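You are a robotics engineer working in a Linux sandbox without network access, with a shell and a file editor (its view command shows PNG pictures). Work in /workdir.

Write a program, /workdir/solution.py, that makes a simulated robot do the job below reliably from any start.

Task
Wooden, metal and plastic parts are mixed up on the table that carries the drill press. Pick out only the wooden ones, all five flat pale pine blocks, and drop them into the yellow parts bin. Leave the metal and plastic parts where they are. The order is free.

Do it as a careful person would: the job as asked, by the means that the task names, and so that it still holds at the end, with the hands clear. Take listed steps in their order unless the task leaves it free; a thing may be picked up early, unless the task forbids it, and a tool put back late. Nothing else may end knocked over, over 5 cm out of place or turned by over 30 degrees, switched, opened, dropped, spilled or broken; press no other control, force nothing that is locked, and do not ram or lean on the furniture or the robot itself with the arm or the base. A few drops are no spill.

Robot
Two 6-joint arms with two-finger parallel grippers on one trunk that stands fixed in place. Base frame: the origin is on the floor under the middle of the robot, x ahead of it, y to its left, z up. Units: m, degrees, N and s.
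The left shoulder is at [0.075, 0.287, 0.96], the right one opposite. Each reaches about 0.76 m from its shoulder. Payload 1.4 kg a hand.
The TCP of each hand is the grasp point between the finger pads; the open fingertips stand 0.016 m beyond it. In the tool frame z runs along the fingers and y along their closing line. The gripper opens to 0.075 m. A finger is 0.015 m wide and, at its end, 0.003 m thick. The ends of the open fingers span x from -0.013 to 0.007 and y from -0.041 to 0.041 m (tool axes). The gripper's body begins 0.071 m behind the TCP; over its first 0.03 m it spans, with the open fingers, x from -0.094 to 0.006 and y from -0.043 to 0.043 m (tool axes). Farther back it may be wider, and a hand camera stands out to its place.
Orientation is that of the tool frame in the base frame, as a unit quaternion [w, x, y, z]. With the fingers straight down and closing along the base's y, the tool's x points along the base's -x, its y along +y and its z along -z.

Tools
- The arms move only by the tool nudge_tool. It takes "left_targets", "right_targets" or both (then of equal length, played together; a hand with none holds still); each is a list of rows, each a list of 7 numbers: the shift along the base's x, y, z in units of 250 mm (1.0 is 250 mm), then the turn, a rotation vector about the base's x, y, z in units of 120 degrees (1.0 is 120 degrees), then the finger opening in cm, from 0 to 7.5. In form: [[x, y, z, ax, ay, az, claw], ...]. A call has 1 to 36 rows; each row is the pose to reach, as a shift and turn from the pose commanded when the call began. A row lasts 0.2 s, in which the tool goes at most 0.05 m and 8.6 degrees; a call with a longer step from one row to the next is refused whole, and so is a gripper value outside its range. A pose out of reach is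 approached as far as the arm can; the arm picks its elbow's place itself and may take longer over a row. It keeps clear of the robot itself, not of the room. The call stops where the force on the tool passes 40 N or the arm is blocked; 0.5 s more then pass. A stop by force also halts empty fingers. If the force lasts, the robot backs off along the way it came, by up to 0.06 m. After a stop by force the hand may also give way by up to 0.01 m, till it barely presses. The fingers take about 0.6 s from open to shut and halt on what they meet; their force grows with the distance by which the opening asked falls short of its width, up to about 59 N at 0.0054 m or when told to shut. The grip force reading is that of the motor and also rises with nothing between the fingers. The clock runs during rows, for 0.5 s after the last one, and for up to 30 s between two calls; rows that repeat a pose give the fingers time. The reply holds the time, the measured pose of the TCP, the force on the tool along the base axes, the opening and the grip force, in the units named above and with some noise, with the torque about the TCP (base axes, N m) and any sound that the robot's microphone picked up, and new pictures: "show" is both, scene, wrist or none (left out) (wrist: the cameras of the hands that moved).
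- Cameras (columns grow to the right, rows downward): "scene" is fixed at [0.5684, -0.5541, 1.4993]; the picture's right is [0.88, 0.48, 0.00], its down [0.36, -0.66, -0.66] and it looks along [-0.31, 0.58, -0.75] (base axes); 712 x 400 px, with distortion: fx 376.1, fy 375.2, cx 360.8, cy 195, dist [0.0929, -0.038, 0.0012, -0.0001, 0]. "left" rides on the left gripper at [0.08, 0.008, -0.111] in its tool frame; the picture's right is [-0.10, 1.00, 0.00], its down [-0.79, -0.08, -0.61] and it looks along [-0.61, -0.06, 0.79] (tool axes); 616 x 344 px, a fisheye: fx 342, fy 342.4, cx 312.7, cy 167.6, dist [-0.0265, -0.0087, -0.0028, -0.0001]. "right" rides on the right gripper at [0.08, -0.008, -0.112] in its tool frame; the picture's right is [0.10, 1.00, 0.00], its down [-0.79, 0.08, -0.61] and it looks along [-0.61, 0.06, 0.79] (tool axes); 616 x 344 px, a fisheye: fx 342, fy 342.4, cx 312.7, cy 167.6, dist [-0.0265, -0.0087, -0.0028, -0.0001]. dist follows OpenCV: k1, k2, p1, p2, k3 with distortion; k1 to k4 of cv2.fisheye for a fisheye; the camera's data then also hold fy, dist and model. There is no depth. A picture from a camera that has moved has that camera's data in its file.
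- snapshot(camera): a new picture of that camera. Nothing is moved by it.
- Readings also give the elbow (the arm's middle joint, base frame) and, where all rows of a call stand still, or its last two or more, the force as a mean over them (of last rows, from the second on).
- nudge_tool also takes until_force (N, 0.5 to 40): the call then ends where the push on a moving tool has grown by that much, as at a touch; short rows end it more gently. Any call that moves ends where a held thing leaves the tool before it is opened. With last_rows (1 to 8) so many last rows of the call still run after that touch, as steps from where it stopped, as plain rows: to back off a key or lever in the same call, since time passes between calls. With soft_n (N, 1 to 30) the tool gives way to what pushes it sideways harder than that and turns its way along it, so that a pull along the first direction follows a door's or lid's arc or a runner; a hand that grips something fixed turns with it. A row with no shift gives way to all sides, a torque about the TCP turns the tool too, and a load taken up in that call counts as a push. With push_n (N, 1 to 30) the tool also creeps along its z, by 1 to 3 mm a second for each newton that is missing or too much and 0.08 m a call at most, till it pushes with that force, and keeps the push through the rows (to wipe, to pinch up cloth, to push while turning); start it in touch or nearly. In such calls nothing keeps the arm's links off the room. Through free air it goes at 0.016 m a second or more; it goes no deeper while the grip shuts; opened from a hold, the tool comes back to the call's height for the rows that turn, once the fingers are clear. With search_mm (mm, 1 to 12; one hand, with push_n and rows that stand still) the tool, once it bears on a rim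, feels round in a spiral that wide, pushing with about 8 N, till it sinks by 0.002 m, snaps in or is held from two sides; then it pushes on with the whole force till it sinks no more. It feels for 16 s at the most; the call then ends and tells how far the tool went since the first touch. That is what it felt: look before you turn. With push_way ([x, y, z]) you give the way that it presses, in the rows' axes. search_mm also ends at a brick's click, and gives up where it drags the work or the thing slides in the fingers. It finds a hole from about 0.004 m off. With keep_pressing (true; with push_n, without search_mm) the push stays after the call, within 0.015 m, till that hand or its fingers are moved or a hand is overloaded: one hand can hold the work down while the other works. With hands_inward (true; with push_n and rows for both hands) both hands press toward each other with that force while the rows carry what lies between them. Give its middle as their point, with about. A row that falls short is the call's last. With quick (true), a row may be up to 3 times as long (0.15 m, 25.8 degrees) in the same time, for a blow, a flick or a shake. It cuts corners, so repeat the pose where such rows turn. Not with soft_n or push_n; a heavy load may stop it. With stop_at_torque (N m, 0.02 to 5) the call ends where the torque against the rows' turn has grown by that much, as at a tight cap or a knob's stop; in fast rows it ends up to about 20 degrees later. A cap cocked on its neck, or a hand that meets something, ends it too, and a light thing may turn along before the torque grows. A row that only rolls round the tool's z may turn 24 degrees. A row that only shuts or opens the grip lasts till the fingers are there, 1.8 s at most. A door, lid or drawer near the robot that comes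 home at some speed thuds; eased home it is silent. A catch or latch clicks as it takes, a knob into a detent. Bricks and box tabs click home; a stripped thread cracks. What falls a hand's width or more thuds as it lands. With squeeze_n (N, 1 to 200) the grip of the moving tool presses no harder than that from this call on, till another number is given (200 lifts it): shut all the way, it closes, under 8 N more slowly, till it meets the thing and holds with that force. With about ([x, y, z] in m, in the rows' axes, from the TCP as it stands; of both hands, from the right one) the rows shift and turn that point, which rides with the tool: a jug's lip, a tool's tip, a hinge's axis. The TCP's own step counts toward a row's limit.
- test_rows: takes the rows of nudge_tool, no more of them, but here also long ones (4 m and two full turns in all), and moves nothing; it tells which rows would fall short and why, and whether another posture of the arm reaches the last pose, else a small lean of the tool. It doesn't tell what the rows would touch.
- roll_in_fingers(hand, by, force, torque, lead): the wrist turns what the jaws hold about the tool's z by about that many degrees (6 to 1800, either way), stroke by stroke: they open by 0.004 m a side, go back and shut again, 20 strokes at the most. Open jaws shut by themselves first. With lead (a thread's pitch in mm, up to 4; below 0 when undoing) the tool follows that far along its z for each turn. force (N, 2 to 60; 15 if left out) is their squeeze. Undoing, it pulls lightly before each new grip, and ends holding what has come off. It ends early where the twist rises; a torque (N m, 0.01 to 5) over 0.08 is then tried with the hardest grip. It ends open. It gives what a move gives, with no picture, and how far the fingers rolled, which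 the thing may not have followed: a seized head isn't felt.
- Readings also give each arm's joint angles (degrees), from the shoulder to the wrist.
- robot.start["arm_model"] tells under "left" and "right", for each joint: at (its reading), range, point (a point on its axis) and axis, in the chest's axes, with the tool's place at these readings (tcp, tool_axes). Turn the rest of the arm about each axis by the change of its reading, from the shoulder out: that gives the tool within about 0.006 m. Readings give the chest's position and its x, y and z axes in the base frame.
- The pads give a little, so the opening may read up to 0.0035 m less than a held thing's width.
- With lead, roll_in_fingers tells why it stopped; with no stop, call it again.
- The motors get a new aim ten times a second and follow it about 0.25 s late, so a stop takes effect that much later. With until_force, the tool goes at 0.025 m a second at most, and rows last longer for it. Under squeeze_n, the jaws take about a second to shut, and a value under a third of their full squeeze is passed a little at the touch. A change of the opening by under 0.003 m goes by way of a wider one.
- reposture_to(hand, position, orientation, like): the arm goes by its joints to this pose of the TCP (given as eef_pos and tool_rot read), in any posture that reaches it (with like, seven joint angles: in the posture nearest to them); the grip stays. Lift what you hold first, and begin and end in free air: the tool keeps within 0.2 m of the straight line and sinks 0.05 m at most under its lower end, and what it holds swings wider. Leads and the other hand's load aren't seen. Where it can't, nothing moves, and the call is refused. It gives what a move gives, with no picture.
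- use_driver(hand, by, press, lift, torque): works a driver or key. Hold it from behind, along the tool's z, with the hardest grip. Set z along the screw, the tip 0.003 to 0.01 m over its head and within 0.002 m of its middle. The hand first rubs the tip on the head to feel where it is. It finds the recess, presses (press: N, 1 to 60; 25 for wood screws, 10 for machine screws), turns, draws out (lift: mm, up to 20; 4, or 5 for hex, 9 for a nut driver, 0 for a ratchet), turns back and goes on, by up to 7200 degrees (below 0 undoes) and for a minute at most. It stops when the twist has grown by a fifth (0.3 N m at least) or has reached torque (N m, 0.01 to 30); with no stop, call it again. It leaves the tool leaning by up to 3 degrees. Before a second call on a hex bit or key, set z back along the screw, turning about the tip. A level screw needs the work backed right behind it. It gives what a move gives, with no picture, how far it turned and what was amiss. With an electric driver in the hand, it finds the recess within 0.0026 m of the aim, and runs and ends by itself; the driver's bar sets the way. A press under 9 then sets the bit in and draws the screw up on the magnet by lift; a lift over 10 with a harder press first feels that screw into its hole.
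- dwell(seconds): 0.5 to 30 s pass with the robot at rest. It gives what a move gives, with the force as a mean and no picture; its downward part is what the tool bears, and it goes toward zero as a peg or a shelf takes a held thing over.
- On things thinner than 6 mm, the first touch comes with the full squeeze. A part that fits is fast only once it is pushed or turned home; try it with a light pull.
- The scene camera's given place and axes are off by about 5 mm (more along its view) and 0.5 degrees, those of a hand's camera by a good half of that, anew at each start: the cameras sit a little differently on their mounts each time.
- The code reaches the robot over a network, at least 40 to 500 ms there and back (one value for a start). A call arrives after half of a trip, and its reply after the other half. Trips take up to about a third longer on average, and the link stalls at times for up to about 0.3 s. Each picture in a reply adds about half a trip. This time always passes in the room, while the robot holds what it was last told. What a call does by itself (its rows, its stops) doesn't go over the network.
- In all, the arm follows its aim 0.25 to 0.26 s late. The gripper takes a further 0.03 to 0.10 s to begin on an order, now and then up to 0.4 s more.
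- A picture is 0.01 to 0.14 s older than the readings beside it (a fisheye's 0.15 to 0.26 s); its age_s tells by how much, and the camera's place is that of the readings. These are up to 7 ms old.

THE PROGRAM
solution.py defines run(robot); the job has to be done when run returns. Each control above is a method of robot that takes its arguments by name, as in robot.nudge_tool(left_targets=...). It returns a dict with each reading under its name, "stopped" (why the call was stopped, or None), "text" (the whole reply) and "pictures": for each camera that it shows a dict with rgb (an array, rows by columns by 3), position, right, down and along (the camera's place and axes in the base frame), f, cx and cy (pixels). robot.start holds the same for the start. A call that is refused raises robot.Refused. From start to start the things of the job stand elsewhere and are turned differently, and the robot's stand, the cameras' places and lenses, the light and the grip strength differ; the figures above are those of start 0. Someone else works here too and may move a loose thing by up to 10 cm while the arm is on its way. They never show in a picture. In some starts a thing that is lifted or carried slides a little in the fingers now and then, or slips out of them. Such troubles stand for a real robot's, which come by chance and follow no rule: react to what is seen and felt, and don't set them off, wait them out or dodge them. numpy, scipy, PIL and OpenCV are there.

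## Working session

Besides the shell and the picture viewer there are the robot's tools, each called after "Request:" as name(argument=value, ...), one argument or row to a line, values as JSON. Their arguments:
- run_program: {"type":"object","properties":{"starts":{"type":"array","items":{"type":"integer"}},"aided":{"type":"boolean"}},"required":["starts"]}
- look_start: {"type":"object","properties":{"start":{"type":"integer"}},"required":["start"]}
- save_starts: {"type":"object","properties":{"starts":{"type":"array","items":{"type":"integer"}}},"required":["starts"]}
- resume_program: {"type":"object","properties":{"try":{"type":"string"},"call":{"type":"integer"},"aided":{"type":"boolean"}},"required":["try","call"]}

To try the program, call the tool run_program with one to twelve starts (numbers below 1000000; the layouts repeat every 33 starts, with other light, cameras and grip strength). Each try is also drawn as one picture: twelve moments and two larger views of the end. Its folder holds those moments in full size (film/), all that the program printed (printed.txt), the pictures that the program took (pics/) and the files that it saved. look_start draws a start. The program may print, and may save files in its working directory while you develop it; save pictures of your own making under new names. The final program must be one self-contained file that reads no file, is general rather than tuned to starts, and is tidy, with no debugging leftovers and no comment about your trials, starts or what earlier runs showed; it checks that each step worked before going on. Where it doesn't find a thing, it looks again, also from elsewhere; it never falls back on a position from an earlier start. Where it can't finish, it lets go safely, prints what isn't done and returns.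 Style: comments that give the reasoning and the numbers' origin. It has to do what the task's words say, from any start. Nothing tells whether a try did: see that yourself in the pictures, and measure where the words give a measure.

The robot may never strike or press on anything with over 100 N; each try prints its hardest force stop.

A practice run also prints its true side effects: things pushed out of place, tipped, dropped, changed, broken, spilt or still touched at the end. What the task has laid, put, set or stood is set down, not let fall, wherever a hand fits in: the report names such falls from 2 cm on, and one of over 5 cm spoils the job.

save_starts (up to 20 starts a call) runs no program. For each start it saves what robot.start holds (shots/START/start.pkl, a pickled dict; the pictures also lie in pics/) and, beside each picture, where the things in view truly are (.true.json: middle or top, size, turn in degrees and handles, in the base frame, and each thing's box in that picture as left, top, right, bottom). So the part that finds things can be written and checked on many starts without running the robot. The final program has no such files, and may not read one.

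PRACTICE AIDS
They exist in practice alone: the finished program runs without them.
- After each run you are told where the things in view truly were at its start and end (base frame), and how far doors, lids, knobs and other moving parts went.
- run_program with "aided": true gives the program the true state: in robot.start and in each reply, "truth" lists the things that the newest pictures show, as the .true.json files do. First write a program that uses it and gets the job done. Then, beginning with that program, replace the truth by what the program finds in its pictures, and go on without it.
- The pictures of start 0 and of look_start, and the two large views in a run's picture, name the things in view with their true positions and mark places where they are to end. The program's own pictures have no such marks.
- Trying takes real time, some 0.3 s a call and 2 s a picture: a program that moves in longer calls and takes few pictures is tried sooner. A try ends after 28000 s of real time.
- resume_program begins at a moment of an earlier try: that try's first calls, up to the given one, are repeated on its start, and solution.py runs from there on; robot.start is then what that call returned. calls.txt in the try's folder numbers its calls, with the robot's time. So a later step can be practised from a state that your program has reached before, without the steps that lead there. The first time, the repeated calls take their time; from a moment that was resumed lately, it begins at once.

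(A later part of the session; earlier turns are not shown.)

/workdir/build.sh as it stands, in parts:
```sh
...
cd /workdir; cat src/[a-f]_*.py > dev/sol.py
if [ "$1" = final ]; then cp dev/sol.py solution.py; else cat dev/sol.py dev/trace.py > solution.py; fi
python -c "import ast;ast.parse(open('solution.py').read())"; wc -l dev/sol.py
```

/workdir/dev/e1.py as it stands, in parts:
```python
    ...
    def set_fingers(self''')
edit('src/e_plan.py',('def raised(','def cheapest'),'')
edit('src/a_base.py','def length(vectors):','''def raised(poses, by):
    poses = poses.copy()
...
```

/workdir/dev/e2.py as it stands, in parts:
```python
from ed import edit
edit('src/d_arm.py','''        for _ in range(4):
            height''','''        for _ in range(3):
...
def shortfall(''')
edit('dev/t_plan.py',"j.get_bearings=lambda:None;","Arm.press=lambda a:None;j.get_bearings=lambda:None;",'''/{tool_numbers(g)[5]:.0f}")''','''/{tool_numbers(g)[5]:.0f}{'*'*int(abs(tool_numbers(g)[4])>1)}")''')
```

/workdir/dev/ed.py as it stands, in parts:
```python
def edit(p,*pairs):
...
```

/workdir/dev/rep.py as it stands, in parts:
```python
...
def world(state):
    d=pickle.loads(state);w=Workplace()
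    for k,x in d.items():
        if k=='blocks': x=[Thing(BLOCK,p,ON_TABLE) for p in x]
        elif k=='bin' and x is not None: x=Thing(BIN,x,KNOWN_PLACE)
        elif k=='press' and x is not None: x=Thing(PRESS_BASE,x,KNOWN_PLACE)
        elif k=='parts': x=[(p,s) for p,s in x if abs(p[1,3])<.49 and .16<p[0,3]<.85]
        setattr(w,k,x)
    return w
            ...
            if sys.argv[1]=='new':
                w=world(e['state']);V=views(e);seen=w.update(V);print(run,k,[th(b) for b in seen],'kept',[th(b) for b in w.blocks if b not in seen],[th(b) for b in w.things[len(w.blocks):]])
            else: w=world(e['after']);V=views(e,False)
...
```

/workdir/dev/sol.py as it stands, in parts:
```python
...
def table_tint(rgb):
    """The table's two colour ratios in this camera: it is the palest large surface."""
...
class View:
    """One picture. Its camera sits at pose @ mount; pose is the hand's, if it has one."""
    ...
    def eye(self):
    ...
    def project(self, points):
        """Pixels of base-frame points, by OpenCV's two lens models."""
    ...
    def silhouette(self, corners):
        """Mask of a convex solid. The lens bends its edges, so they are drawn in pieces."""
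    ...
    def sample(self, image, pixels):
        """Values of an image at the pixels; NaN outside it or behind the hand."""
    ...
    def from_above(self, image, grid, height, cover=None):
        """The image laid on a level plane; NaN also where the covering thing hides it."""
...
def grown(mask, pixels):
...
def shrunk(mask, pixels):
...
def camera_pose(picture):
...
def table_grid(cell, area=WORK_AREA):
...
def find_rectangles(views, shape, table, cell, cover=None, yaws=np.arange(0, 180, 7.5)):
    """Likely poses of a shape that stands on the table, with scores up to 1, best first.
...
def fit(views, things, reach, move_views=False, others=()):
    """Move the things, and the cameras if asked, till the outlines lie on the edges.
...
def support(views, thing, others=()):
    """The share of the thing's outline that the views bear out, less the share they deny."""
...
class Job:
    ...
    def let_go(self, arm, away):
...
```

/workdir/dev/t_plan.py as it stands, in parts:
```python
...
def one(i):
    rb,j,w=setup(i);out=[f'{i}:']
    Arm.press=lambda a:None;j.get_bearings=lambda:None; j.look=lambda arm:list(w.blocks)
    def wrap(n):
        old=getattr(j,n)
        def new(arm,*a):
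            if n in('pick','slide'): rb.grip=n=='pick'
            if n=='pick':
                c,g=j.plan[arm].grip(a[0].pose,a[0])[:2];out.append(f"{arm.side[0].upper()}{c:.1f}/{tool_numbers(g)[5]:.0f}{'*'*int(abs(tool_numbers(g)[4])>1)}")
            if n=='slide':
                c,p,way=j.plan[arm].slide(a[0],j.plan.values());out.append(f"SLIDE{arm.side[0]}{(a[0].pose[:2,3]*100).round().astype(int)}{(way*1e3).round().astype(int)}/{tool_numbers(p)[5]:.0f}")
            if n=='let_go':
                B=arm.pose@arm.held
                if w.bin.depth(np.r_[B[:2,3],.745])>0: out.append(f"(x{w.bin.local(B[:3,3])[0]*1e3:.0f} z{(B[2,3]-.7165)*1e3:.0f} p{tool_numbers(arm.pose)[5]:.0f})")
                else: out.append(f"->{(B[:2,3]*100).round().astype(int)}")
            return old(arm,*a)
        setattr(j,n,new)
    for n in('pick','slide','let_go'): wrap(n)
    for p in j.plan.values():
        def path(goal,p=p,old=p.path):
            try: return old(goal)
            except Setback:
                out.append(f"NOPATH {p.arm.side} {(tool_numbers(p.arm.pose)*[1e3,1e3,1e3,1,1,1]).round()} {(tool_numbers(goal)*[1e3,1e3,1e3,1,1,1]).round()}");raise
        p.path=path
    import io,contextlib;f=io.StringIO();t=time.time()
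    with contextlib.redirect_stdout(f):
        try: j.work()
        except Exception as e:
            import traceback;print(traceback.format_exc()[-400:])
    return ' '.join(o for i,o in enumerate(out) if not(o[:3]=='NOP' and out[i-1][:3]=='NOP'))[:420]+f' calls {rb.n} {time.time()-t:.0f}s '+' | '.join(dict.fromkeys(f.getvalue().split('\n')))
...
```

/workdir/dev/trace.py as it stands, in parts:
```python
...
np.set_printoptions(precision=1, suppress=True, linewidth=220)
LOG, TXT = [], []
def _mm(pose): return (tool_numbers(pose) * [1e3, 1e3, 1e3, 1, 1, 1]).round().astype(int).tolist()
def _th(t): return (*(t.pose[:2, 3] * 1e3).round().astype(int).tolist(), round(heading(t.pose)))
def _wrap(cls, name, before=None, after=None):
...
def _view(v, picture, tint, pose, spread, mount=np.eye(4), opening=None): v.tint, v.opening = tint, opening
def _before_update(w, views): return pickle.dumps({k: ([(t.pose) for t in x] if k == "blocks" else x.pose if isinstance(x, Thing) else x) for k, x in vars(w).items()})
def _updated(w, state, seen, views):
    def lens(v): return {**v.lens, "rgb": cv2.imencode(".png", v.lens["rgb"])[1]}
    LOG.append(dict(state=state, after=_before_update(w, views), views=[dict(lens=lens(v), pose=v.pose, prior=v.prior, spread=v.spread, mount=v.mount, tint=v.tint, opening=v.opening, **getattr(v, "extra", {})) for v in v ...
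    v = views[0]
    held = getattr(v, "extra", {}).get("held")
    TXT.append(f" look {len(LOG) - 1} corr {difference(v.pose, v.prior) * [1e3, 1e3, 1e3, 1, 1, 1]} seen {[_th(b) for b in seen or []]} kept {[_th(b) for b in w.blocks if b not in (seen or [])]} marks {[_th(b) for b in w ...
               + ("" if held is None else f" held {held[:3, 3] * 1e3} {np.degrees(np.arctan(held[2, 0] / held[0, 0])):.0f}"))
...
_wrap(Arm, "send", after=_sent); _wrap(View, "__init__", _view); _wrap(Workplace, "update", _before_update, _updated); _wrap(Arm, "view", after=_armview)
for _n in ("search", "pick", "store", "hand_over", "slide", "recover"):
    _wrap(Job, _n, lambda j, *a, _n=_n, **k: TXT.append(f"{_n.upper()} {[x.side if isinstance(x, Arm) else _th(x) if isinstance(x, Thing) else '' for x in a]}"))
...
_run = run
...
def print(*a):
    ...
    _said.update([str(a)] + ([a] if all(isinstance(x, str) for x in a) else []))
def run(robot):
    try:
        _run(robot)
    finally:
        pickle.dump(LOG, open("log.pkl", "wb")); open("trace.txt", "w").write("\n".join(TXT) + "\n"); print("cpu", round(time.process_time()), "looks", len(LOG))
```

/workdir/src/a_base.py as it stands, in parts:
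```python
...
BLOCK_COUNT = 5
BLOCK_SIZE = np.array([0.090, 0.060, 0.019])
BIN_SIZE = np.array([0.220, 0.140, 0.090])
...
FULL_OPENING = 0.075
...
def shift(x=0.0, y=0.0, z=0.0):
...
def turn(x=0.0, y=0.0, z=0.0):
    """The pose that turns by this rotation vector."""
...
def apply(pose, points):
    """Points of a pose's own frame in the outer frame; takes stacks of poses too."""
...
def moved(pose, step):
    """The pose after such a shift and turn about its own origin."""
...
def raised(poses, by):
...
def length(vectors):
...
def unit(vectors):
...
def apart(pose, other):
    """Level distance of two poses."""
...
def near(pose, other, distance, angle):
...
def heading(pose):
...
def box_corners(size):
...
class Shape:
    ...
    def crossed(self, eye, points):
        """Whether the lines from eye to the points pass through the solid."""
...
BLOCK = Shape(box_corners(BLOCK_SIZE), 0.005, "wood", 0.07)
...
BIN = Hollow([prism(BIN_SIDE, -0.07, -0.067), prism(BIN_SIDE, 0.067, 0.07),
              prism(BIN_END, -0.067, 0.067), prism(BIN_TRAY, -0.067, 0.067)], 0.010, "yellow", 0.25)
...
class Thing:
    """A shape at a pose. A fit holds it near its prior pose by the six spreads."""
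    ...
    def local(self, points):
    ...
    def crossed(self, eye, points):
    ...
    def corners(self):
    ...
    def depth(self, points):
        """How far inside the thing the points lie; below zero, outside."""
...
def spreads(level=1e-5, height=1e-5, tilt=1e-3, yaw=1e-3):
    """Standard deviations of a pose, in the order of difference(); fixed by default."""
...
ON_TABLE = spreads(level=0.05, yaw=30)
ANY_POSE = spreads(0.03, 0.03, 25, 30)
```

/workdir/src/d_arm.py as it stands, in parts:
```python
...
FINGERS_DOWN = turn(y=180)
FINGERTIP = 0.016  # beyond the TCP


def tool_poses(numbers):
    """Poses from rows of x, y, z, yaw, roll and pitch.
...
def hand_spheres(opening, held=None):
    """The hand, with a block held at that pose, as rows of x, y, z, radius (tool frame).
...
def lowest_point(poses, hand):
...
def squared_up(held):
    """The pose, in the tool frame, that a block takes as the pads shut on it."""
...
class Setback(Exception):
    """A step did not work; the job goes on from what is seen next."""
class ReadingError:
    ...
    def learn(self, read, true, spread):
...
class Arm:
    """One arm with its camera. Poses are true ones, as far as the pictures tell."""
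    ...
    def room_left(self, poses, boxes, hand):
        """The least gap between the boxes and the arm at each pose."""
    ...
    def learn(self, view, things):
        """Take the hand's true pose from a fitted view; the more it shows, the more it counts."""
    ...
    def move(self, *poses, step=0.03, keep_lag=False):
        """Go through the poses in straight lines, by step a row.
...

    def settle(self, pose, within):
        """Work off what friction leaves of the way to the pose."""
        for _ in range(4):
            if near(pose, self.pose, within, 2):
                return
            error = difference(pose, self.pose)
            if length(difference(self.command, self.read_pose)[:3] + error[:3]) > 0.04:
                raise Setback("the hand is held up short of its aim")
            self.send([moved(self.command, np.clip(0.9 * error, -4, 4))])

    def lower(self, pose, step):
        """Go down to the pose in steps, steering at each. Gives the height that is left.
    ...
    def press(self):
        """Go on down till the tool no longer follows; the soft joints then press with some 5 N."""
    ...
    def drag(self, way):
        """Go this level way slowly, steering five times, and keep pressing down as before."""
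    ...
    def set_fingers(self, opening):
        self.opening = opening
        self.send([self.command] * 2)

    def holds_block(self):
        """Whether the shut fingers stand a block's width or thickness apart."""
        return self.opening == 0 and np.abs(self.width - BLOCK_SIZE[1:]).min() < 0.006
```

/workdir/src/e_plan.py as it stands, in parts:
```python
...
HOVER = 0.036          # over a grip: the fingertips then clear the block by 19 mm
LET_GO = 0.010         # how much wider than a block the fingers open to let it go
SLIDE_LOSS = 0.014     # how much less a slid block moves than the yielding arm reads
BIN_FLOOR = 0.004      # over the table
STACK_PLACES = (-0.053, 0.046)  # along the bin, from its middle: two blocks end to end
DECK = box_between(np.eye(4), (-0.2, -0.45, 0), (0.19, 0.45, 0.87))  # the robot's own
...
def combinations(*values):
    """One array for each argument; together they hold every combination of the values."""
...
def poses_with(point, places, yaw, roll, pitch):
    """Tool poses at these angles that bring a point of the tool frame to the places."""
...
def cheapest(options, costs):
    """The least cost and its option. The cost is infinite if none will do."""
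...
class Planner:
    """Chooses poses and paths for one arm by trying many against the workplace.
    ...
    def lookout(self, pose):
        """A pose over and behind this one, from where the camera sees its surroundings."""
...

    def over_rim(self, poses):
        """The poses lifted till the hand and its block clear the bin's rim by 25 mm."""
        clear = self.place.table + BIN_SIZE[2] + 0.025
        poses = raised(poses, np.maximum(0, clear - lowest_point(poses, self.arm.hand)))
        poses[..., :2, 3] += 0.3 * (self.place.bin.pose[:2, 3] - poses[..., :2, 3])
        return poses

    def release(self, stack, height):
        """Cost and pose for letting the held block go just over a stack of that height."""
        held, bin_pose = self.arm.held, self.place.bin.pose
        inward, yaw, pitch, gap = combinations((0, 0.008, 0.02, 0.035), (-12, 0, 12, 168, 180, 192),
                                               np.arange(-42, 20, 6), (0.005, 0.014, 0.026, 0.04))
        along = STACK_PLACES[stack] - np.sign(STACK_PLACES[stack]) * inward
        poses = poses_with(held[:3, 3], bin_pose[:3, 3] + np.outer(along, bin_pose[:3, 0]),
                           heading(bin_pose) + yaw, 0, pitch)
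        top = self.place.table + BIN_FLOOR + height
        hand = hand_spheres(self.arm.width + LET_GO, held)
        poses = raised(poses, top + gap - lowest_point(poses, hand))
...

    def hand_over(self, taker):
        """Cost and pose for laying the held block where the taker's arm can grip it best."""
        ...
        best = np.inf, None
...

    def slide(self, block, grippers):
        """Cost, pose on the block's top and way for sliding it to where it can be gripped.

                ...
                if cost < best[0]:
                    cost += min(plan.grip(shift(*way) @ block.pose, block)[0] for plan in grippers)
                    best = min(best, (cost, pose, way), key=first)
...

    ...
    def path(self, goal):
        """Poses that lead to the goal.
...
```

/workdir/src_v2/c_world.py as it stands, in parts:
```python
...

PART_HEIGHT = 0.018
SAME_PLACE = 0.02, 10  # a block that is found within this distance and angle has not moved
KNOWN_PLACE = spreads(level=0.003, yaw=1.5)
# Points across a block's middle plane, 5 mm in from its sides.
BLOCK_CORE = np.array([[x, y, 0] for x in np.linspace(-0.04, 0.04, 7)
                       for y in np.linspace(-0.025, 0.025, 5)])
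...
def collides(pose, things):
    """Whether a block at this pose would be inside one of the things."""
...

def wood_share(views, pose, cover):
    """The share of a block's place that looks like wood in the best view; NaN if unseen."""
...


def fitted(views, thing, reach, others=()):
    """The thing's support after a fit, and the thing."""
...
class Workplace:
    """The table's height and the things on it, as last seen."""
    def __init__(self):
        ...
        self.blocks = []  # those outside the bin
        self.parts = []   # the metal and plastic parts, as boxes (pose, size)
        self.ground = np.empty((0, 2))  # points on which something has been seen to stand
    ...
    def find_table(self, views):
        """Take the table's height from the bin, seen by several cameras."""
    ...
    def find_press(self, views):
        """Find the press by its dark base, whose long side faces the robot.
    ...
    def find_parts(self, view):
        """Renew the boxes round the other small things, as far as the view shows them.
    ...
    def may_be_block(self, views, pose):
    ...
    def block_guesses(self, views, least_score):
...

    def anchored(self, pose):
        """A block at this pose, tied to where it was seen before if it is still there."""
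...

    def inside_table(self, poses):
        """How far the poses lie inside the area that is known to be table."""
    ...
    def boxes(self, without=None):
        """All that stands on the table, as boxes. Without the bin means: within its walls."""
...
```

View /workdir/pics/z.png

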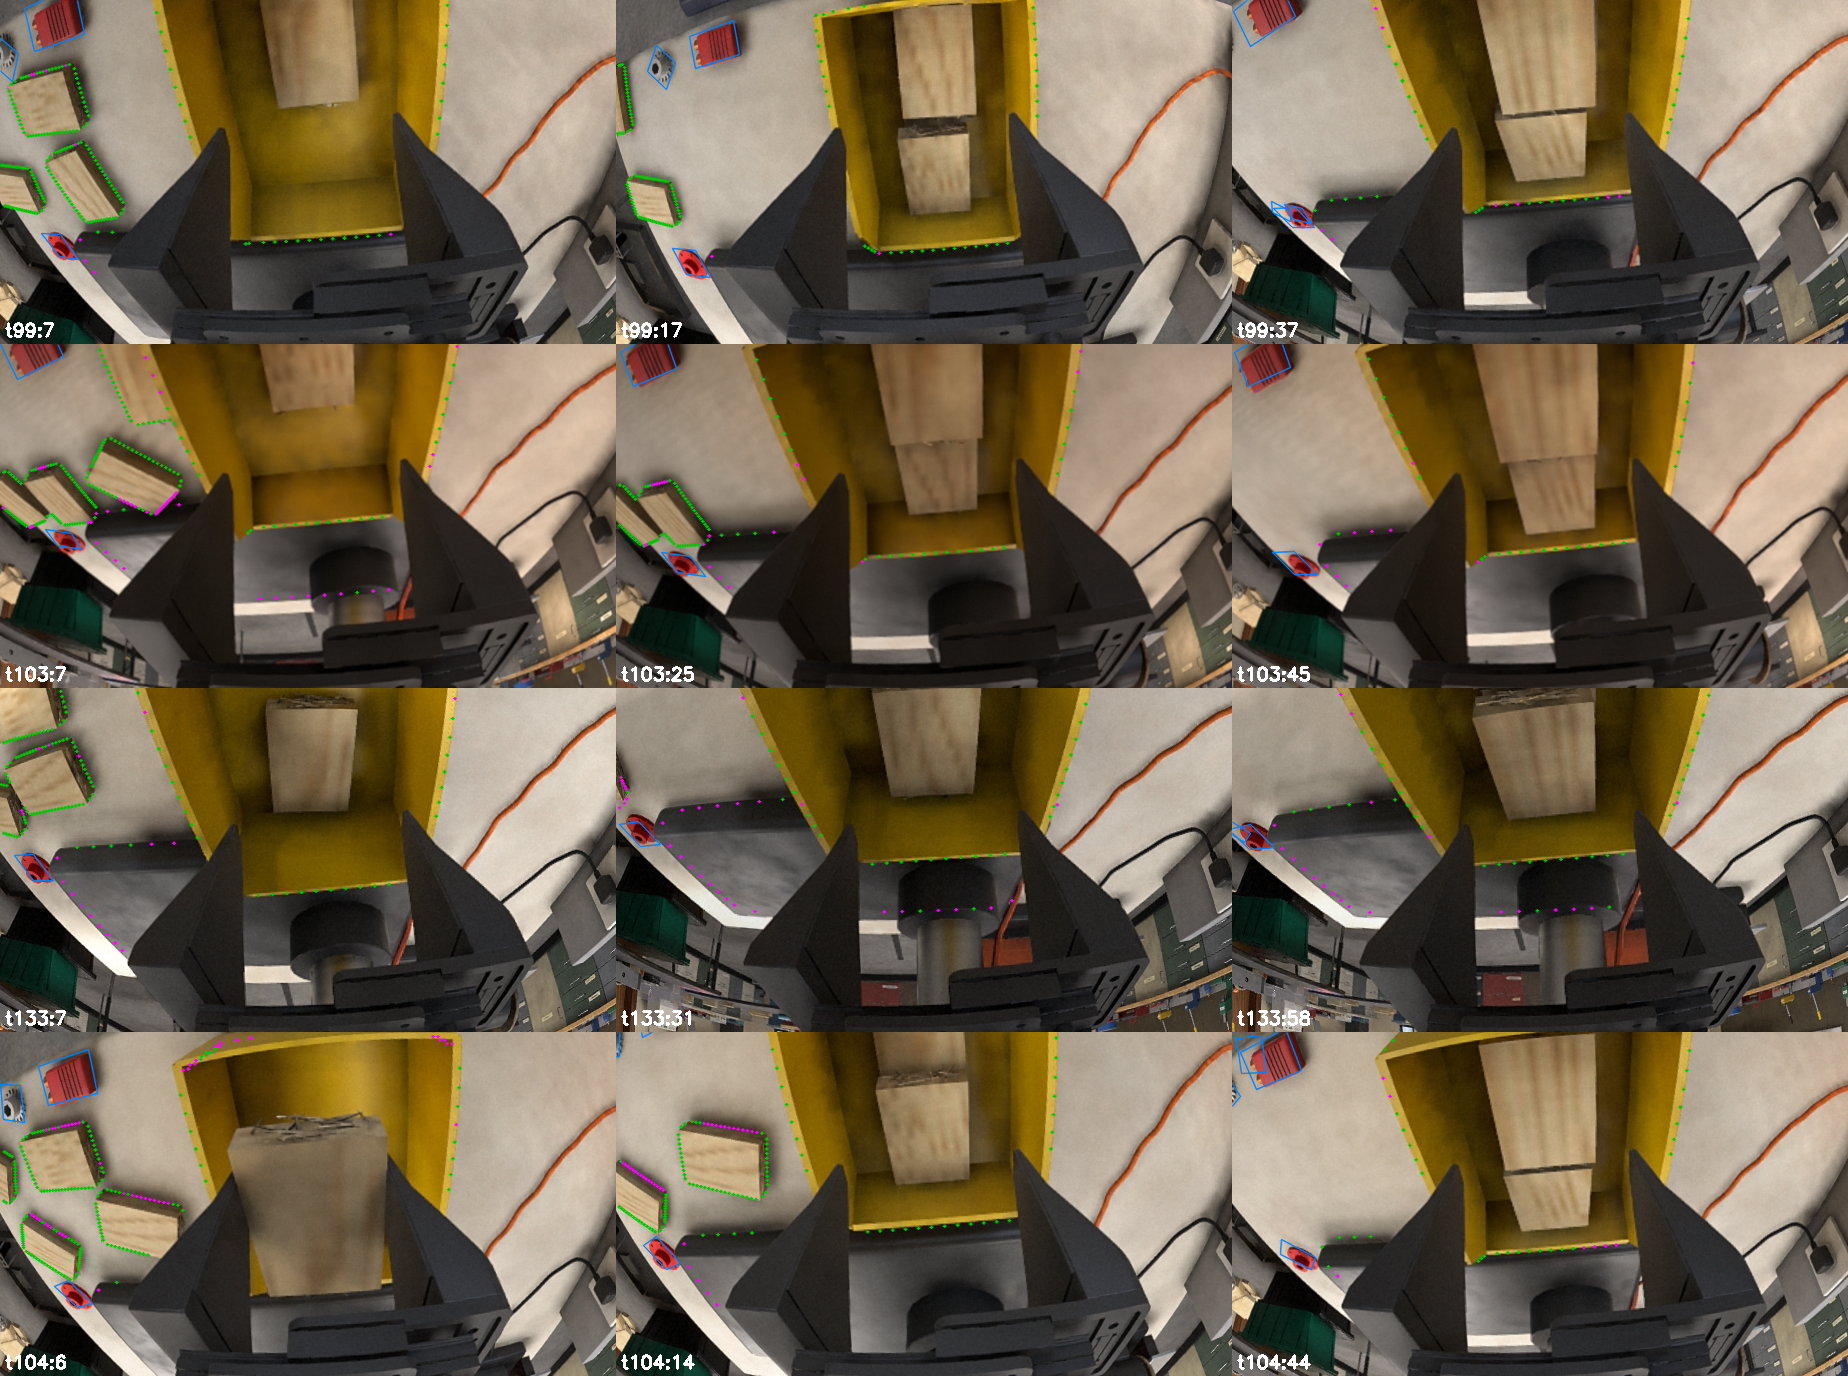

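```bash
cd /workdir; cat > src/f_job.py <<'E'


# -------------------------------------------------------------------- the job

MOST_STEPS = 70  # a block takes two to five steps; the rest is for setbacks
# For the left hand, mirrored for the right: x, y, height over the table, yaw and pitch.
# None reaches farther out than the hands do at the start, so they are safe before the press is seen.
REST = (0.27, 0.41, 0.30, 0, 0)
LOOKOUTS = [(0.33, 0.20, 0.28, -25, -28), (0.26, 0.12, 0.30, 0, 5), (0.28, 0.30, 0.28, -50, 0),
            (0.26, 0.00, 0.30, -20, -10), (0.27, 0.27, 0.28, 0, 5)]


def station(arm, numbers, table):
    x, y, height, yaw, pitch = numbers
    side = np.sign(arm.linkage.root[1])
    return tool_poses([x, side * y, table + height, side * yaw, 0, pitch])


class Job:
    """Takes one step after another, each chosen from what has been seen last."""

    def __init__(self, robot):
        self.robot, self.place = robot, Workplace()
        self.arms = left, right = Arm(robot, "left"), Arm(robot, "right")
        self.plan = {left: Planner(left, right, self.place), right: Planner(right, left, self.place)}
        self.filler = None       # the arm nearer the bin
        self.stacks = [0, 0]     # how many blocks were laid at the bin's two places
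        self.strays = 0          # how many more have fallen into the bin
        self.attempt = None      # the arm, tool pose and block of the step under way
        self.doubt = None        # an arm, and the place where it has lost track of a block
        self.disturbed = False   # whether a block may have come to rest other than flat
        self.surveyed = False    # whether the table was searched since a block was last handled

    @property
    def in_bin(self):
        return sum(self.stacks) + self.strays

    @property
    def unaccounted(self):
        in_hand = sum(arm.held is not None for arm in self.arms)
        return BLOCK_COUNT - self.in_bin - in_hand - len(self.place.blocks)

    # Getting about

    def travel(self, arm, goal):
        """Go to the goal, with the other arm out of the way."""
        self.rest(self.plan[arm].other_arm)
        arm.move(*self.plan[arm].path(goal))

    def rest(self, arm):
        goal = station(arm, REST, self.place.table)
        if not near(goal, arm.pose, 0.04, 20):
            arm.move(*self.plan[arm].path(goal))

    def back_off(self, arm):
        """Bring a hand that a setback has left among things up into free air."""
        if arm.held is None and arm.opening == 0:
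            arm.set_fingers(arm.width + LET_GO)
        if self.place.bin.depth(arm.pose[:3, 3] - [0, 0, FINGERTIP]) > 0:
            arm.move(self.plan[arm].over_rim(arm.pose))
        elif lowest_point(arm.pose, arm.hand) < self.place.table + 0.025:
            arm.move(raised(arm.pose, HOVER))
        if arm.held is None and arm.opening < FULL_OPENING:
            arm.set_fingers(FULL_OPENING)

    # Looking

    def get_bearings(self):
        """Find the table and the bin with all three cameras, from other places too if need be."""
        pictures = self.robot.start["pictures"]
        level = min(arm.pose[2, 3] for arm in self.arms)
        for numbers in None, LOOKOUTS[0], LOOKOUTS[-1], REST:
            if numbers is not None:
                for arm in self.arms:
                    arm.move(station(arm, numbers, level - numbers[2]))
                pictures = self.robot.snapshot(camera="scene")["pictures"]
            scene = pictures["scene"]
            views = [arm.view(pictures.get(arm.side)) for arm in self.arms]
            views.append(View(scene, table_tint(scene["rgb"]), camera_pose(scene), SCENE_CAMERA))
            self.place.find_table(views)
            if self.place.bin is not None:
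                self.place.update(views)
                for arm, view in zip(self.arms, views):
                    arm.learn(view, self.place.things)
                self.filler = min(self.arms, key=lambda arm: length(self.place.bin.local(arm.linkage.root)))
                return

    def look(self, arm):
        """Bring the workplace up to date with the arm's camera. Gives the view."""
        view = arm.view()
        self.place.update([view], tumbled=self.disturbed and self.unaccounted > 0)
        arm.learn(view, self.place.things)
        return view

    def look_at(self, arm, block):
        """The block as the arm's camera shows it now."""
        self.look(arm)
        for seen in self.place.seen:
            if apart(seen.pose, block.pose) < SAME_PLACE[0]:
                return seen
        raise Setback("a block is no longer where it was")

    def survey(self):
        """Look from one place after another till the press and all the blocks are accounted for.

        When the table seems cleared, the first four looks, which cover it, are taken anyway.
        """
        self.surveyed = True
        for done, (numbers, arm) in enumerate(itertools.product(LOOKOUTS, self.arms[::-1]), 1):
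            self.travel(arm, station(arm, numbers, self.place.table))
            self.look(arm)
            if self.place.press is not None and self.unaccounted <= 0 and (self.place.blocks or done >= 4):
                return

    def find_again(self):
        """Look for a block where it was last known to be, then in the bin, then all over."""
        (arm, pose), self.doubt = self.doubt, None
        self.travel(arm, self.plan[arm].overlook(pose))
        self.look(arm)
        if self.unaccounted > 0:
            self.travel(self.filler, self.plan[self.filler].overlook(self.place.bin.pose))
            self.strays += self.place.has_fallen_into_bin(self.look(self.filler), pose) and self.unaccounted > 0
        if self.unaccounted > 0:
            self.survey()

    # Handling

    def pick(self, arm, block):
        """Look at the block from afar and from right above, grip it and lift it."""
        plan = self.plan[arm]
        grip = plan.grip(block.pose, block)[1]
        self.attempt = arm, grip, block
        self.travel(arm, plan.lookout(grip))
        for _ in range(5):
            before, block = block.pose, self.look_at(arm, block)
            grip = block.pose @ np.linalg.inv(before) @ grip
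            if not near(before, block.pose, 0.008, 4) or arm.room_left(grip, self.place.boxes(block), arm.hand) < 0:
                cost, grip = plan.grip(block.pose, block)
                if cost == np.inf:
                    raise Setback("there is no room to grip a block")
            if near(raised(grip, HOVER), arm.pose, 0.008, 4):
                break
            self.travel(arm, raised(grip, HOVER))
            arm.settle(raised(grip, HOVER))
        else:
            raise Setback("the hand does not come to rest over a block")
        self.attempt = arm, grip, block
        arm.lower(raised(grip, 0.02), 0.01)
        if arm.lower(grip, 0.008) > 0.007:
            raise Setback("a finger stands on something")
        arm.set_fingers(0)
        if not arm.holds_block():
            raise Setback("the fingers have missed a block")
        self.place.blocks.remove(block)
        arm.held, self.attempt = squared_up(np.linalg.inv(grip) @ block.pose), None
        arm.move(raised(grip, HOVER), step=0.015)
        self.look(arm)

    def slide(self, arm, block):
        """Set the shut fingertips on the block and draw it to where it can be gripped."""
        plan = self.plan[arm]
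        pose = plan.slide(block, self.grip_cost)[1]
        self.attempt = arm, pose, block
        self.travel(arm, plan.lookout(pose))
        block = self.look_at(arm, block)
        cost, pose, way = plan.slide(block, self.grip_cost)
        if cost == np.inf:
            raise Setback("there is no room to slide a block")
        self.attempt = arm, pose, block
        arm.set_fingers(0)
        self.travel(arm, raised(pose, 0.025))
        arm.settle(raised(pose, 0.025))
        arm.lower(raised(pose, 0.004), 0.01)
        arm.press()
        arm.drag(way + SLIDE_LOSS * unit(way))
        arm.move(raised(arm.pose, HOVER))
        before, block.pose = block.pose, shift(*way) @ block.pose
        self.travel(arm, plan.lookout(shift(*way) @ pose))
        arm.set_fingers(FULL_OPENING)
        if apart(self.look_at(arm, block).pose, before) < length(way) / 3:
            raise Setback("a block has not followed the fingers")

    def hand_over(self, arm):
        """Lay the held block down within the other arm's reach."""
        cost, pose = self.plan[arm].hand_over(self.plan[self.filler])
        if cost == np.inf:
            raise Setback("there is no free place on the table")
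        self.attempt = arm, pose, None
        self.travel(arm, raised(pose, HOVER))
        arm.settle(raised(pose, HOVER))
        if arm.lower(pose, 0.01) > 0.01:
            raise Setback("something lies where a block was to go")
        block = Thing(BLOCK, pose @ arm.held, ON_TABLE)
        arm.let_go(raised(pose, HOVER))
        self.place.blocks.append(self.place.laid_flat(block.pose))
        self.attempt = arm, pose, block
        self.look_at(arm, block)

    def store(self, arm):
        """Look at the bin from right above, lower the held block into it and let go."""
        plan = self.plan[arm]
        # A block that has fallen in may lie askew on either stack.
        heights = [(count + 1.5 * self.strays) * BLOCK_SIZE[2] for count in self.stacks]
        for looks in range(5):
            cost, release, stack = plan.release(heights)
            if cost == np.inf:
                raise Setback("there is no way into the bin")
            self.attempt, above = (arm, release, None), plan.over_rim(release)
            if looks and near(above, arm.pose, 0.025, 15):
                break
            self.travel(arm, above)
            self.look(arm)
        else:
            raise Setback("the hand does not come to rest over the bin")
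        arm.settle(above)
        arm.lower(release, 0.02)
        if lowest_point(arm.pose, arm.hand) > self.place.table + BIN_SIZE[2] - 0.005:
            raise Setback("a block does not go into the bin")
        pose = arm.pose @ arm.held
        arm.let_go(above)
        self.stacks[stack] += 1
        if not self.place.lies_in_bin(self.look(arm), pose):
            self.stacks[stack] -= 1
            self.doubt = arm, pose
            raise Setback("a block is not seen where it was let go")

    # Choosing

    def grip_cost(self, pose, block, arms=None):
        """What it costs to grip a block at this pose; 1 more if it has to be handed over."""
        return min(self.plan[arm].grip(pose, block)[0] + (arm is not self.filler) for arm in arms or self.arms)

    def best_handling(self):
        """Cost, step, arm and block. Those near the bin go first, which makes room for the rest."""
        best = np.inf, None, None, None
        for step, block, arm in itertools.product((self.pick, self.slide), self.place.blocks, self.arms):
            cost = 8 * apart(block.pose, self.place.bin.pose)
            if step == self.pick:
                cost += self.grip_cost(block.pose, block, [arm])
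            elif cost + 1 < best[0]:
                cost += 1 + self.plan[arm].slide(block, self.grip_cost)[0]
            else:
                continue
            best = min(best, (cost, step, arm, block), key=first)
        return best

    def take_step(self):
        """Do what is due next. Gives False when nothing is left that can be done."""
        self.attempt = None
        for arm in self.arms:
            self.back_off(arm)
        holder = next((arm for arm in self.arms if arm.held is not None), None)
        if holder is self.filler:
            self.store(holder)
        elif holder is not None:
            self.hand_over(holder)
        elif self.doubt is not None:
            self.find_again()
        elif self.place.press is not None and (best := self.best_handling())[0] < np.inf:
            _, step, arm, block = best
            self.surveyed = False
            step(arm, block)
        elif not self.surveyed:
            self.survey()
        else:
            return False
        return True

    def take_stock(self):
        """After a setback: note what has failed, and forget what is no longer sure."""
        self.disturbed = True
        for arm in self.arms:
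            if arm.held is not None and not arm.holds_block():
                self.doubt, self.attempt, arm.held = (arm, arm.pose @ arm.held), None, None
        if self.attempt is not None:
            arm, pose, block = self.attempt
            self.plan[arm].failures.append(pose)
            if block is not None:
                self.place.blocks = [other for other in self.place.blocks if not collides(other.pose, [block])]
                self.doubt = (arm, block.pose) if self.unaccounted > 0 else None

    def work(self):
        self.get_bearings()
        for _ in range(MOST_STEPS if self.filler is not None else 0):
            try:
                if not self.take_step():
                    return
            except Setback as reason:
                print(f"Setback: {reason}.")
                self.take_stock()

    def withdraw(self):
        """Lay down what is still held and take the hands away."""
        for arm in sorted(self.arms, key=lambda arm: arm.pose[2, 3]) if self.filler is not None else ():
            self.back_off(arm)
            if arm.held is not None:
                self.hand_over(arm)
            self.rest(arm)

    def report(self):
        if self.filler is None:
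            return "Not done: the bin was not found, so no block was moved."
        if self.place.press is None:
            return "Not done: the drill press was not found, so it was not safe to reach for the blocks."
        if self.in_bin >= BLOCK_COUNT and not self.place.blocks:
            return "Done: all five blocks are in the bin."
        return (f"Not done: {self.in_bin} of the blocks are in the bin, {len(self.place.blocks)} still "
                f"on the table, and {max(0, self.unaccounted)} could not be found.")


def run(robot):
    job = Job(robot)
    for stage in job.work, job.withdraw:
        try:
            stage()
        except Setback as reason:
            print(f"Given up: {reason}.")
    print(job.report())
E
cat > dev/e3.py <<'E'
from ed import edit
edit('src/d_arm.py','''    def settle(self, pose, within):''','''    def settle(self, pose):''','near(pose, self.pose, within, 2)','near(pose, self.pose, 0.004, 2)',
'''        self.opening = opening
''','''        self.opening = min(opening, FULL_OPENING)
''',
'''    def holds_block(self):''','''    def let_go(self, away):
        """Open by a little, which needs no room, and fully only at the pose away."""
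        if not self.holds_block():
            raise Setback("a block has slipped out")
        self.held = None
        self.set_fingers(self.width + LET_GO)
        self.move(away, step=0.02)
        self.set_fingers(FULL_OPENING)

    def holds_block(self):''',
'''FINGERTIP = 0.016  # beyond the TCP
''','''FINGERTIP = 0.016  # beyond the TCP
LET_GO = 0.010     # how much wider than a block the fingers open to let it go
''')
edit('src/e_plan.py','''LET_GO = 0.010         # how much wider than a block the fingers open to let it go
''','',
'''BIN_FLOOR = 0.004      # over the table
''','',
('    def release(self, stack, height):','    def hand_over('),
'''    def release(self, heights):
        """Cost, pose and stack for letting the held block go in the bin.

        The lower stack is preferred, and else the one away from the low lip.
        """
        held, bin_pose = self.arm.held, self.place.bin.pose
        stack, inward, yaw, pitch, gap = combinations(
            (0, 1), (0, 0.008, 0.02, 0.035), (-12, 0, 12, 168, 180, 192),
            np.arange(-42, 26, 6), (0.005, 0.014, 0.026, 0.04))
        along, height = np.where(stack, *np.array([STACK_PLACES, heights]).T[::-1, :, None])
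        places = bin_pose[:3, 3] + np.outer(along - np.sign(along) * inward, bin_pose[:3, 0])
        poses = poses_with(held[:3, 3], places, heading(bin_pose) + yaw, 0, pitch)
        hand = hand_spheres(self.arm.width + LET_GO, held)
        floor = self.place.table + BIN_FLOOR
        poses = raised(poses, floor + np.minimum(height + gap, 0.07) - lowest_point(poses, hand))
        fall = (poses @ held)[:, 2, 3] - floor - height - BLOCK_SIZE[2] / 2
        costs = self.costs(np.linspace(poses, self.over_rim(poses), 3), hand, self.place.bin)
        costs += (fall / 0.04) ** 2 + inward / 0.008 + 3 * height / BLOCK_SIZE[2] + 1.5 * stack
        return *cheapest(poses, costs), int(stack[np.argmin(costs)])

''',
'def slide(self, block, grippers):','def slide(self, block, grip_cost):',
'min(plan.grip(shift(*way) @ block.pose, block)[0] for plan in grippers)','grip_cost(shift(*way) @ block.pose, block)',
'''    def over_rim(self''','''    def overlook(self, pose):
        """A pose from where the camera looks steeply down on the table at and around this place."""
        spot = np.r_[pose[:2, 3], self.place.table]
        x, y, z, yaw, pitch = combinations(np.arange(-0.18, 0.07, 0.04), (-0.08, -0.04, 0, 0.04, 0.08),
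                                           (0.14, 0.18), (-40, 0, 40), (-10, 5, 20))
        poses = poses_with(np.zeros(3), spot + np.c_[x, y, z], yaw, 0, pitch)
        cameras = poses @ self.arm.mount
        sight = unit(spot - cameras[:, :3, 3])
        # The fingers hide the picture's lower half, so the spot belongs 10 degrees over its middle.
        aim = cameras[:, :3, :3] @ turn(x=10)[:3, 2]
        costs = self.costs([poses], self.arm.hand) + 30 * length(sight - aim) ** 2 + 4 * length(sight[:, :2]) ** 2
        cost, best = cheapest(poses, costs + (yaw / 100) ** 2)
        return best if cost < np.inf else self.arm.pose

    def over_rim(self''')
edit('src/a_base.py','''ANY_POSE = spreads(0.03, 0.03, 25, 30)
''','''TUMBLED = spreads(0.02, 0.005, 15, 15)
SCENE_CAMERA = spreads(0.008, 0.012, 0.5, 0.5)
''')
edit('src/c_world.py','''PART_HEIGHT = 0.018
''','''PART_HEIGHT = 0.018
BIN_FLOOR = 0.004  # over the table
''',
('def wood_share(','def fitted('),'''def steep(view, points):
    """Whether the view looks down on the points by 22 degrees at least; flatter views mislead."""
    sight = view.eye - points
    return length(sight[..., :2]) < 2.5 * sight[..., 2]


def wood_share(views, pose, cover=None):
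    """The share of a block's place that looks like wood in the best view; NaN if unseen."""
    core = apply(pose, BLOCK_CORE)
    shares = []
    for view in views:
        colours = view.sample(view.cues["wood"], view.project(core))
        shown = np.isfinite(colours) & steep(view, core)
        if cover is not None:
            shown &= ~cover.crossed(view.eye, core)
        if shown.mean() > 1 / 3:
            shares.append(np.mean(colours[shown] > 0.12))
    return max(shares, default=np.nan)


def resting_poses():
    """The ways in which a block can rest over the origin: on an edge, or flat on another."""
    tilts = [turn(x=angle) for angle in (10, 20, 30, 45, 60, 75, 90)]
    tilts += [turn(y=angle) for angle in (8, 16, 25, 40, 55, 70, 90)]
    poses = np.array([turn(z=yaw) @ tilt for yaw in range(0, 360, 12) for tilt in tilts])
    poses = raised(poses, -apply(poses, BLOCK.corners)[..., 2].min(axis=1))
    return np.r_[poses, [shift(z=1.5 * BLOCK_SIZE[2]) @ turn(z=yaw) for yaw in range(0, 180, 12)]]


''',
'''        self.parts = []   #''','''        self.seen = []    # those of them that the last look showed
        self.binned = []  # the poses of those that were laid in the bin
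        self.parts = []   #''',
('    def anchored(self, pose):','    def inside_table('),
'''    def tumbled_guesses(self, view):
        """Poses other than flat on the table, for each patch of wood that no flat block explains.

        The picture is laid on a level plane, and each resting pose is scored by the
        wood that its shadow on that plane covers, less the bare ground.
        """
        cell, height = 0.003, self.table + BLOCK_SIZE[2]
        grid = table_grid(cell)
        known = [self.bin] + [block for block in self.blocks if self.lies_flat(block.pose)]
        known = grown(np.any([view.silhouette(thing.corners()) for thing in known], axis=0), 2)
        votes = np.where(known, 0, np.clip(view.cues["wood"] / 0.08 - 1, -1, 1))
        votes = np.nan_to_num(view.from_above(votes, grid, height))
        _, _, patches, middles = cv2.connectedComponentsWithStats(shrunk(votes > 0, 3).astype(np.uint8))
        guesses = []
        for area, (column, row) in zip(patches[1:, cv2.CC_STAT_AREA], middles[1:].astype(int)):
            middle = np.r_[grid[row, column], height]
            if not (0.0003 < area * cell ** 2 < 0.015 and steep(view, middle)):
                continue
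            patch = np.pad(votes, 36)[row:row + 73, column:column + 73]
            options = []
            for pose in raised(resting_poses(), self.table):
                scale = (view.eye[2] - pose[2, 3]) / (view.eye[2] - height)
                pose[:3, 3] = view.eye + scale * (middle - view.eye)
                rays = apply(pose, BLOCK.corners) - view.eye
                outline = view.eye[:2] + rays[:, :2] * (height - view.eye[2]) / rays[:, 2:] - middle[:2]
                shadow = np.zeros((57, 57), np.float32)
                cv2.fillConvexPoly(shadow, cv2.convexHull((outline[:, ::-1] / cell + 28.5).astype(np.int32)), 1)
                _, score, _, at = cv2.minMaxLoc(cv2.matchTemplate(patch, shadow, cv2.TM_CCORR))
                options.append((score, shift(*scale * cell * (np.array(at[::-1]) - 8)) @ pose))
            guesses += [pose for _, pose in sorted(options, key=first)[-12:]]
        return guesses

    def lies_flat(self, pose):
        """Whether a block's corners are all within 5 mm of where they are when it lies on the table."""
        heights = np.sort(apply(pose, BLOCK.corners)[:, 2]) - self.table
        return np.abs(heights - np.repeat([0, BLOCK_SIZE[2]], 4)).max() < 0.005

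    def laid_flat(self, pose, spread=ON_TABLE):
        return Thing(BLOCK, shift(*pose[:2, 3], self.table + BLOCK_SIZE[2] / 2) @ turn(z=heading(pose)), spread)

    def anchored(self, pose):
        """A block at this pose, tied to where it was seen before if it still lies there."""
        if not self.lies_flat(pose):
            return Thing(BLOCK, pose, TUMBLED)
        block = self.laid_flat(pose)
        for known, end in itertools.product(self.blocks, (0, 180)):
            if self.lies_flat(known.pose) and near(block.pose @ turn(z=end), known.pose, *SAME_PLACE):
                return Thing(BLOCK, block.pose @ turn(z=end), KNOWN_PLACE, self.laid_flat(known.pose).pose)
        return block

    def align(self, views):
        """Correct the cameras' poses by the bin and the blocks that are plain to see."""
        plain = [self.bin]
        tumbled = [block for block in self.blocks if not self.lies_flat(block.pose)]
        for pose in self.block_guesses(views, 0.5):
            if not collides(pose, plain + tumbled):
                plain.append(self.anchored(pose))
        fit(views, plain, 0.012, move_views=True)

    def follow_bin(self, views):
        """Take the bin's new place if the views speak clearly for another one.

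        A small change is rather an error of the camera's pose, so the bin stays tied then.
        """
        yaws = heading(self.bin.pose) + np.arange(-45, 46, 7.5)
        guesses = [pose for _, pose in find_rectangles(views, BIN, self.table, 0.007, yaws=yaws)[:3]]
        score, found = max((fitted(views, Thing(BIN, pose, ON_TABLE), 0.03, self.blocks)
                            for pose in [self.bin.pose] + guesses), key=first)
        if score > max(0.1, support(views, self.bin, self.blocks) + 0.15):
            if near(found.pose, self.bin.prior, *SAME_PLACE):
                found.prior, found.spread = self.bin.prior, KNOWN_PLACE
            self.bin = found
            for view in views:
                view.pose = view.prior
            self.align(views)

    def find_blocks(self, views, tumbled):
        """The blocks that the views show outside the bin.

        Blocks that lie end to end can look like one in between, so the places where
        blocks were seen before count double. A free pose fits more easily and counts less.
        """
        flat = [block for block in self.blocks if self.lies_flat(block.pose)]
        odd = [block.pose for block in self.blocks if block not in flat]
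        if tumbled or odd:
            odd += self.tumbled_guesses(views[0])
        options = []
        for poses, spread, weight in (([block.pose for block in flat], KNOWN_PLACE, 2),
                                      (self.block_guesses(views, 0.2), ON_TABLE, 1), (odd, TUMBLED, 0.75)):
            for pose in poses:
                others = [self.bin] + [block for block in self.blocks if not collides(pose, [block])]
                score, block = fitted(views, Thing(BLOCK, pose, spread), 0.008, others)
                options.append((weight * score, block.pose))
        seen = []
        for score, pose in sorted(options, key=first, reverse=True):
            if score > 0.22 and not collides(pose, seen) and self.may_be_block(views, pose):
                seen.append(self.anchored(pose))
        return seen

    def update(self, views, tumbled=False):
        """Bring all up to date, the cameras' poses too. With tumbled, look for blocks in any pose."""
        self.bin = Thing(BIN, self.bin.pose, KNOWN_PLACE)
        self.align(views)
        self.follow_bin(views)
        self.seen = self.find_blocks(views, tumbled)
        fit(views, self.seen + [self.bin], 0.004, move_views=True)
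        # A block that was not seen is kept, unless its place shows something else.
        self.blocks = self.seen + [block for block in self.blocks
                                   if not collides(block.pose, self.seen + [self.bin])
                                   and not wood_share(views, block.pose, self.bin) < 0.6]
        if self.press is None and len(views) == 1:
            self.find_press(views)
        for view in views:
            if view.on_hand:
                self.find_parts(view)
        self.ground = np.vstack([self.ground] + [thing.corners()[:, :2] for thing in self.things])

    def lies_in_bin(self, view, pose):
        """Whether the view shows wood in the bin, right under a block that left the hand at this pose."""
        below = raised(pose, min(0, self.bin.pose[2, 3] - pose[2, 3]))
        if self.bin.depth(below[:3, 3]) > 0 and wood_share([view], below) > 0.5:
            self.binned.append(below)
            return True
        return False

    def has_fallen_into_bin(self, view, pose):
        """Whether a block lost at this pose shows in the bin, if only as wood where there was none."""
        piles = [shift(*old[:2, 3], self.table + 0.03) @ turn(z=heading(old)) for old in self.binned]
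        new = view.cues["wood"] > 0.12
        for pile in piles:
            new &= ~view.silhouette(apply(pile, box_corners(BLOCK_SIZE + [0.01, 0.01, 0.04])))
        inside = apply(self.bin.pose, np.array(list(itertools.product(
            np.arange(-0.095, 0.09, 0.005), np.arange(-0.06, 0.061, 0.005), [0]))))
        area = np.nansum(view.sample(new, view.project(inside))) * 0.005 ** 2
        return self.lies_in_bin(view, pose) or area > 0.1 * BLOCK_SIZE[0] * BLOCK_SIZE[1]

''')
edit('dev/trace.py','def _before_update(w, views):','def _before_update(w, views, **k):','if k == "blocks" else','if k in ("blocks", "seen") else',
'''def _updated(w, state, seen, views):
''','''def _updated(w, state, seen, views, tumbled=False):
    seen = w.seen
''','LOG.append(dict(state=state,','LOG.append(dict(state=state, tumbled=tumbled, truth=TRUTH[-1],',
'LOG, TXT = [], []','LOG, TXT, TRUTH = [], [], [None]',
'round(heading(t.pose)))','round(heading(t.pose)), *([f"z{t.pose[2, 3] * 1e3:.0f}", *np.degrees(np.arcsin(t.pose[2, :2].clip(-1, 1))).round().astype(int).tolist()] if t.spread is TUMBLED else []))',
'("search", "pick", "store", "hand_over", "slide", "recover")','("survey", "pick", "store", "hand_over", "slide", "find_again", "withdraw")',
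'''def run(robot):
    try:
''','''def run(robot):
    class Spy:
        def __getattr__(s, n): return getattr(robot, n)
        def snapshot(s, **k):
            r = robot.snapshot(**k); TRUTH.append(r.get("truth")); return r
    try:
''','_run(robot)\n','_run(Spy())\n')
edit('dev/t_plan.py','j.look=lambda arm:list(w.blocks)','j.look=lambda arm:setattr(w,"seen",list(w.blocks));j.filler=j.arms[0];w.lies_in_bin=lambda *a:True','j.plan.values());out','j.grip_cost);out','try: j.work()','try: j.work();j.withdraw();print(j.report())')
edit('dev/rep.py',"if k=='blocks':","if k in('blocks','seen'):","seen=w.update(V);","w.update(V,e.get('tumbled',False));seen=w.seen;",'round(heading(t.pose)))','round(heading(t.pose)), *([f"z{t.pose[2, 3] * 1e3:.0f}", *np.degrees(np.arcsin(t.pose[2, :2].clip(-1, 1))).round().astype(int).tolist()] if t.spread is TUMBLED else []))')
E
cd dev; python e3.py; ../build.sh; export OPENBLAS_NUM_THREADS=1; python t_plan.py
```

```text
1675 dev/sol.pymultiprocessing.pool.RemoteTraceback: 
"""
Traceback (most recent call last):
  File "/workdir/dev/t_plan.py", line 44, in one
    for n in('pick','slide','let_go'): wrap(n)
                                       ~~~~^^^
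  File "/workdir/dev/t_plan.py", line 31, in wrap
    old=getattr(j,n)
AttributeError: 'Job' object has no attribute 'let_go'
"""

The above exception was the direct cause of the following exception:

Traceback (most recent call last):
  File "/workdir/dev/t_plan.py", line 60, in <module>
    for o in Pool(2).imap(one,[int(a) for a in sys.argv[1:]] or range(20)): print(o[:900])
             ~~~~~~~~~~~~^^^^^^^^^^^^^^^^^^^^^^^^^^^^^^^^^^^^^^^^^^^^^^^^^
AttributeError: 'Job' object has no attribute 'let_go'
```

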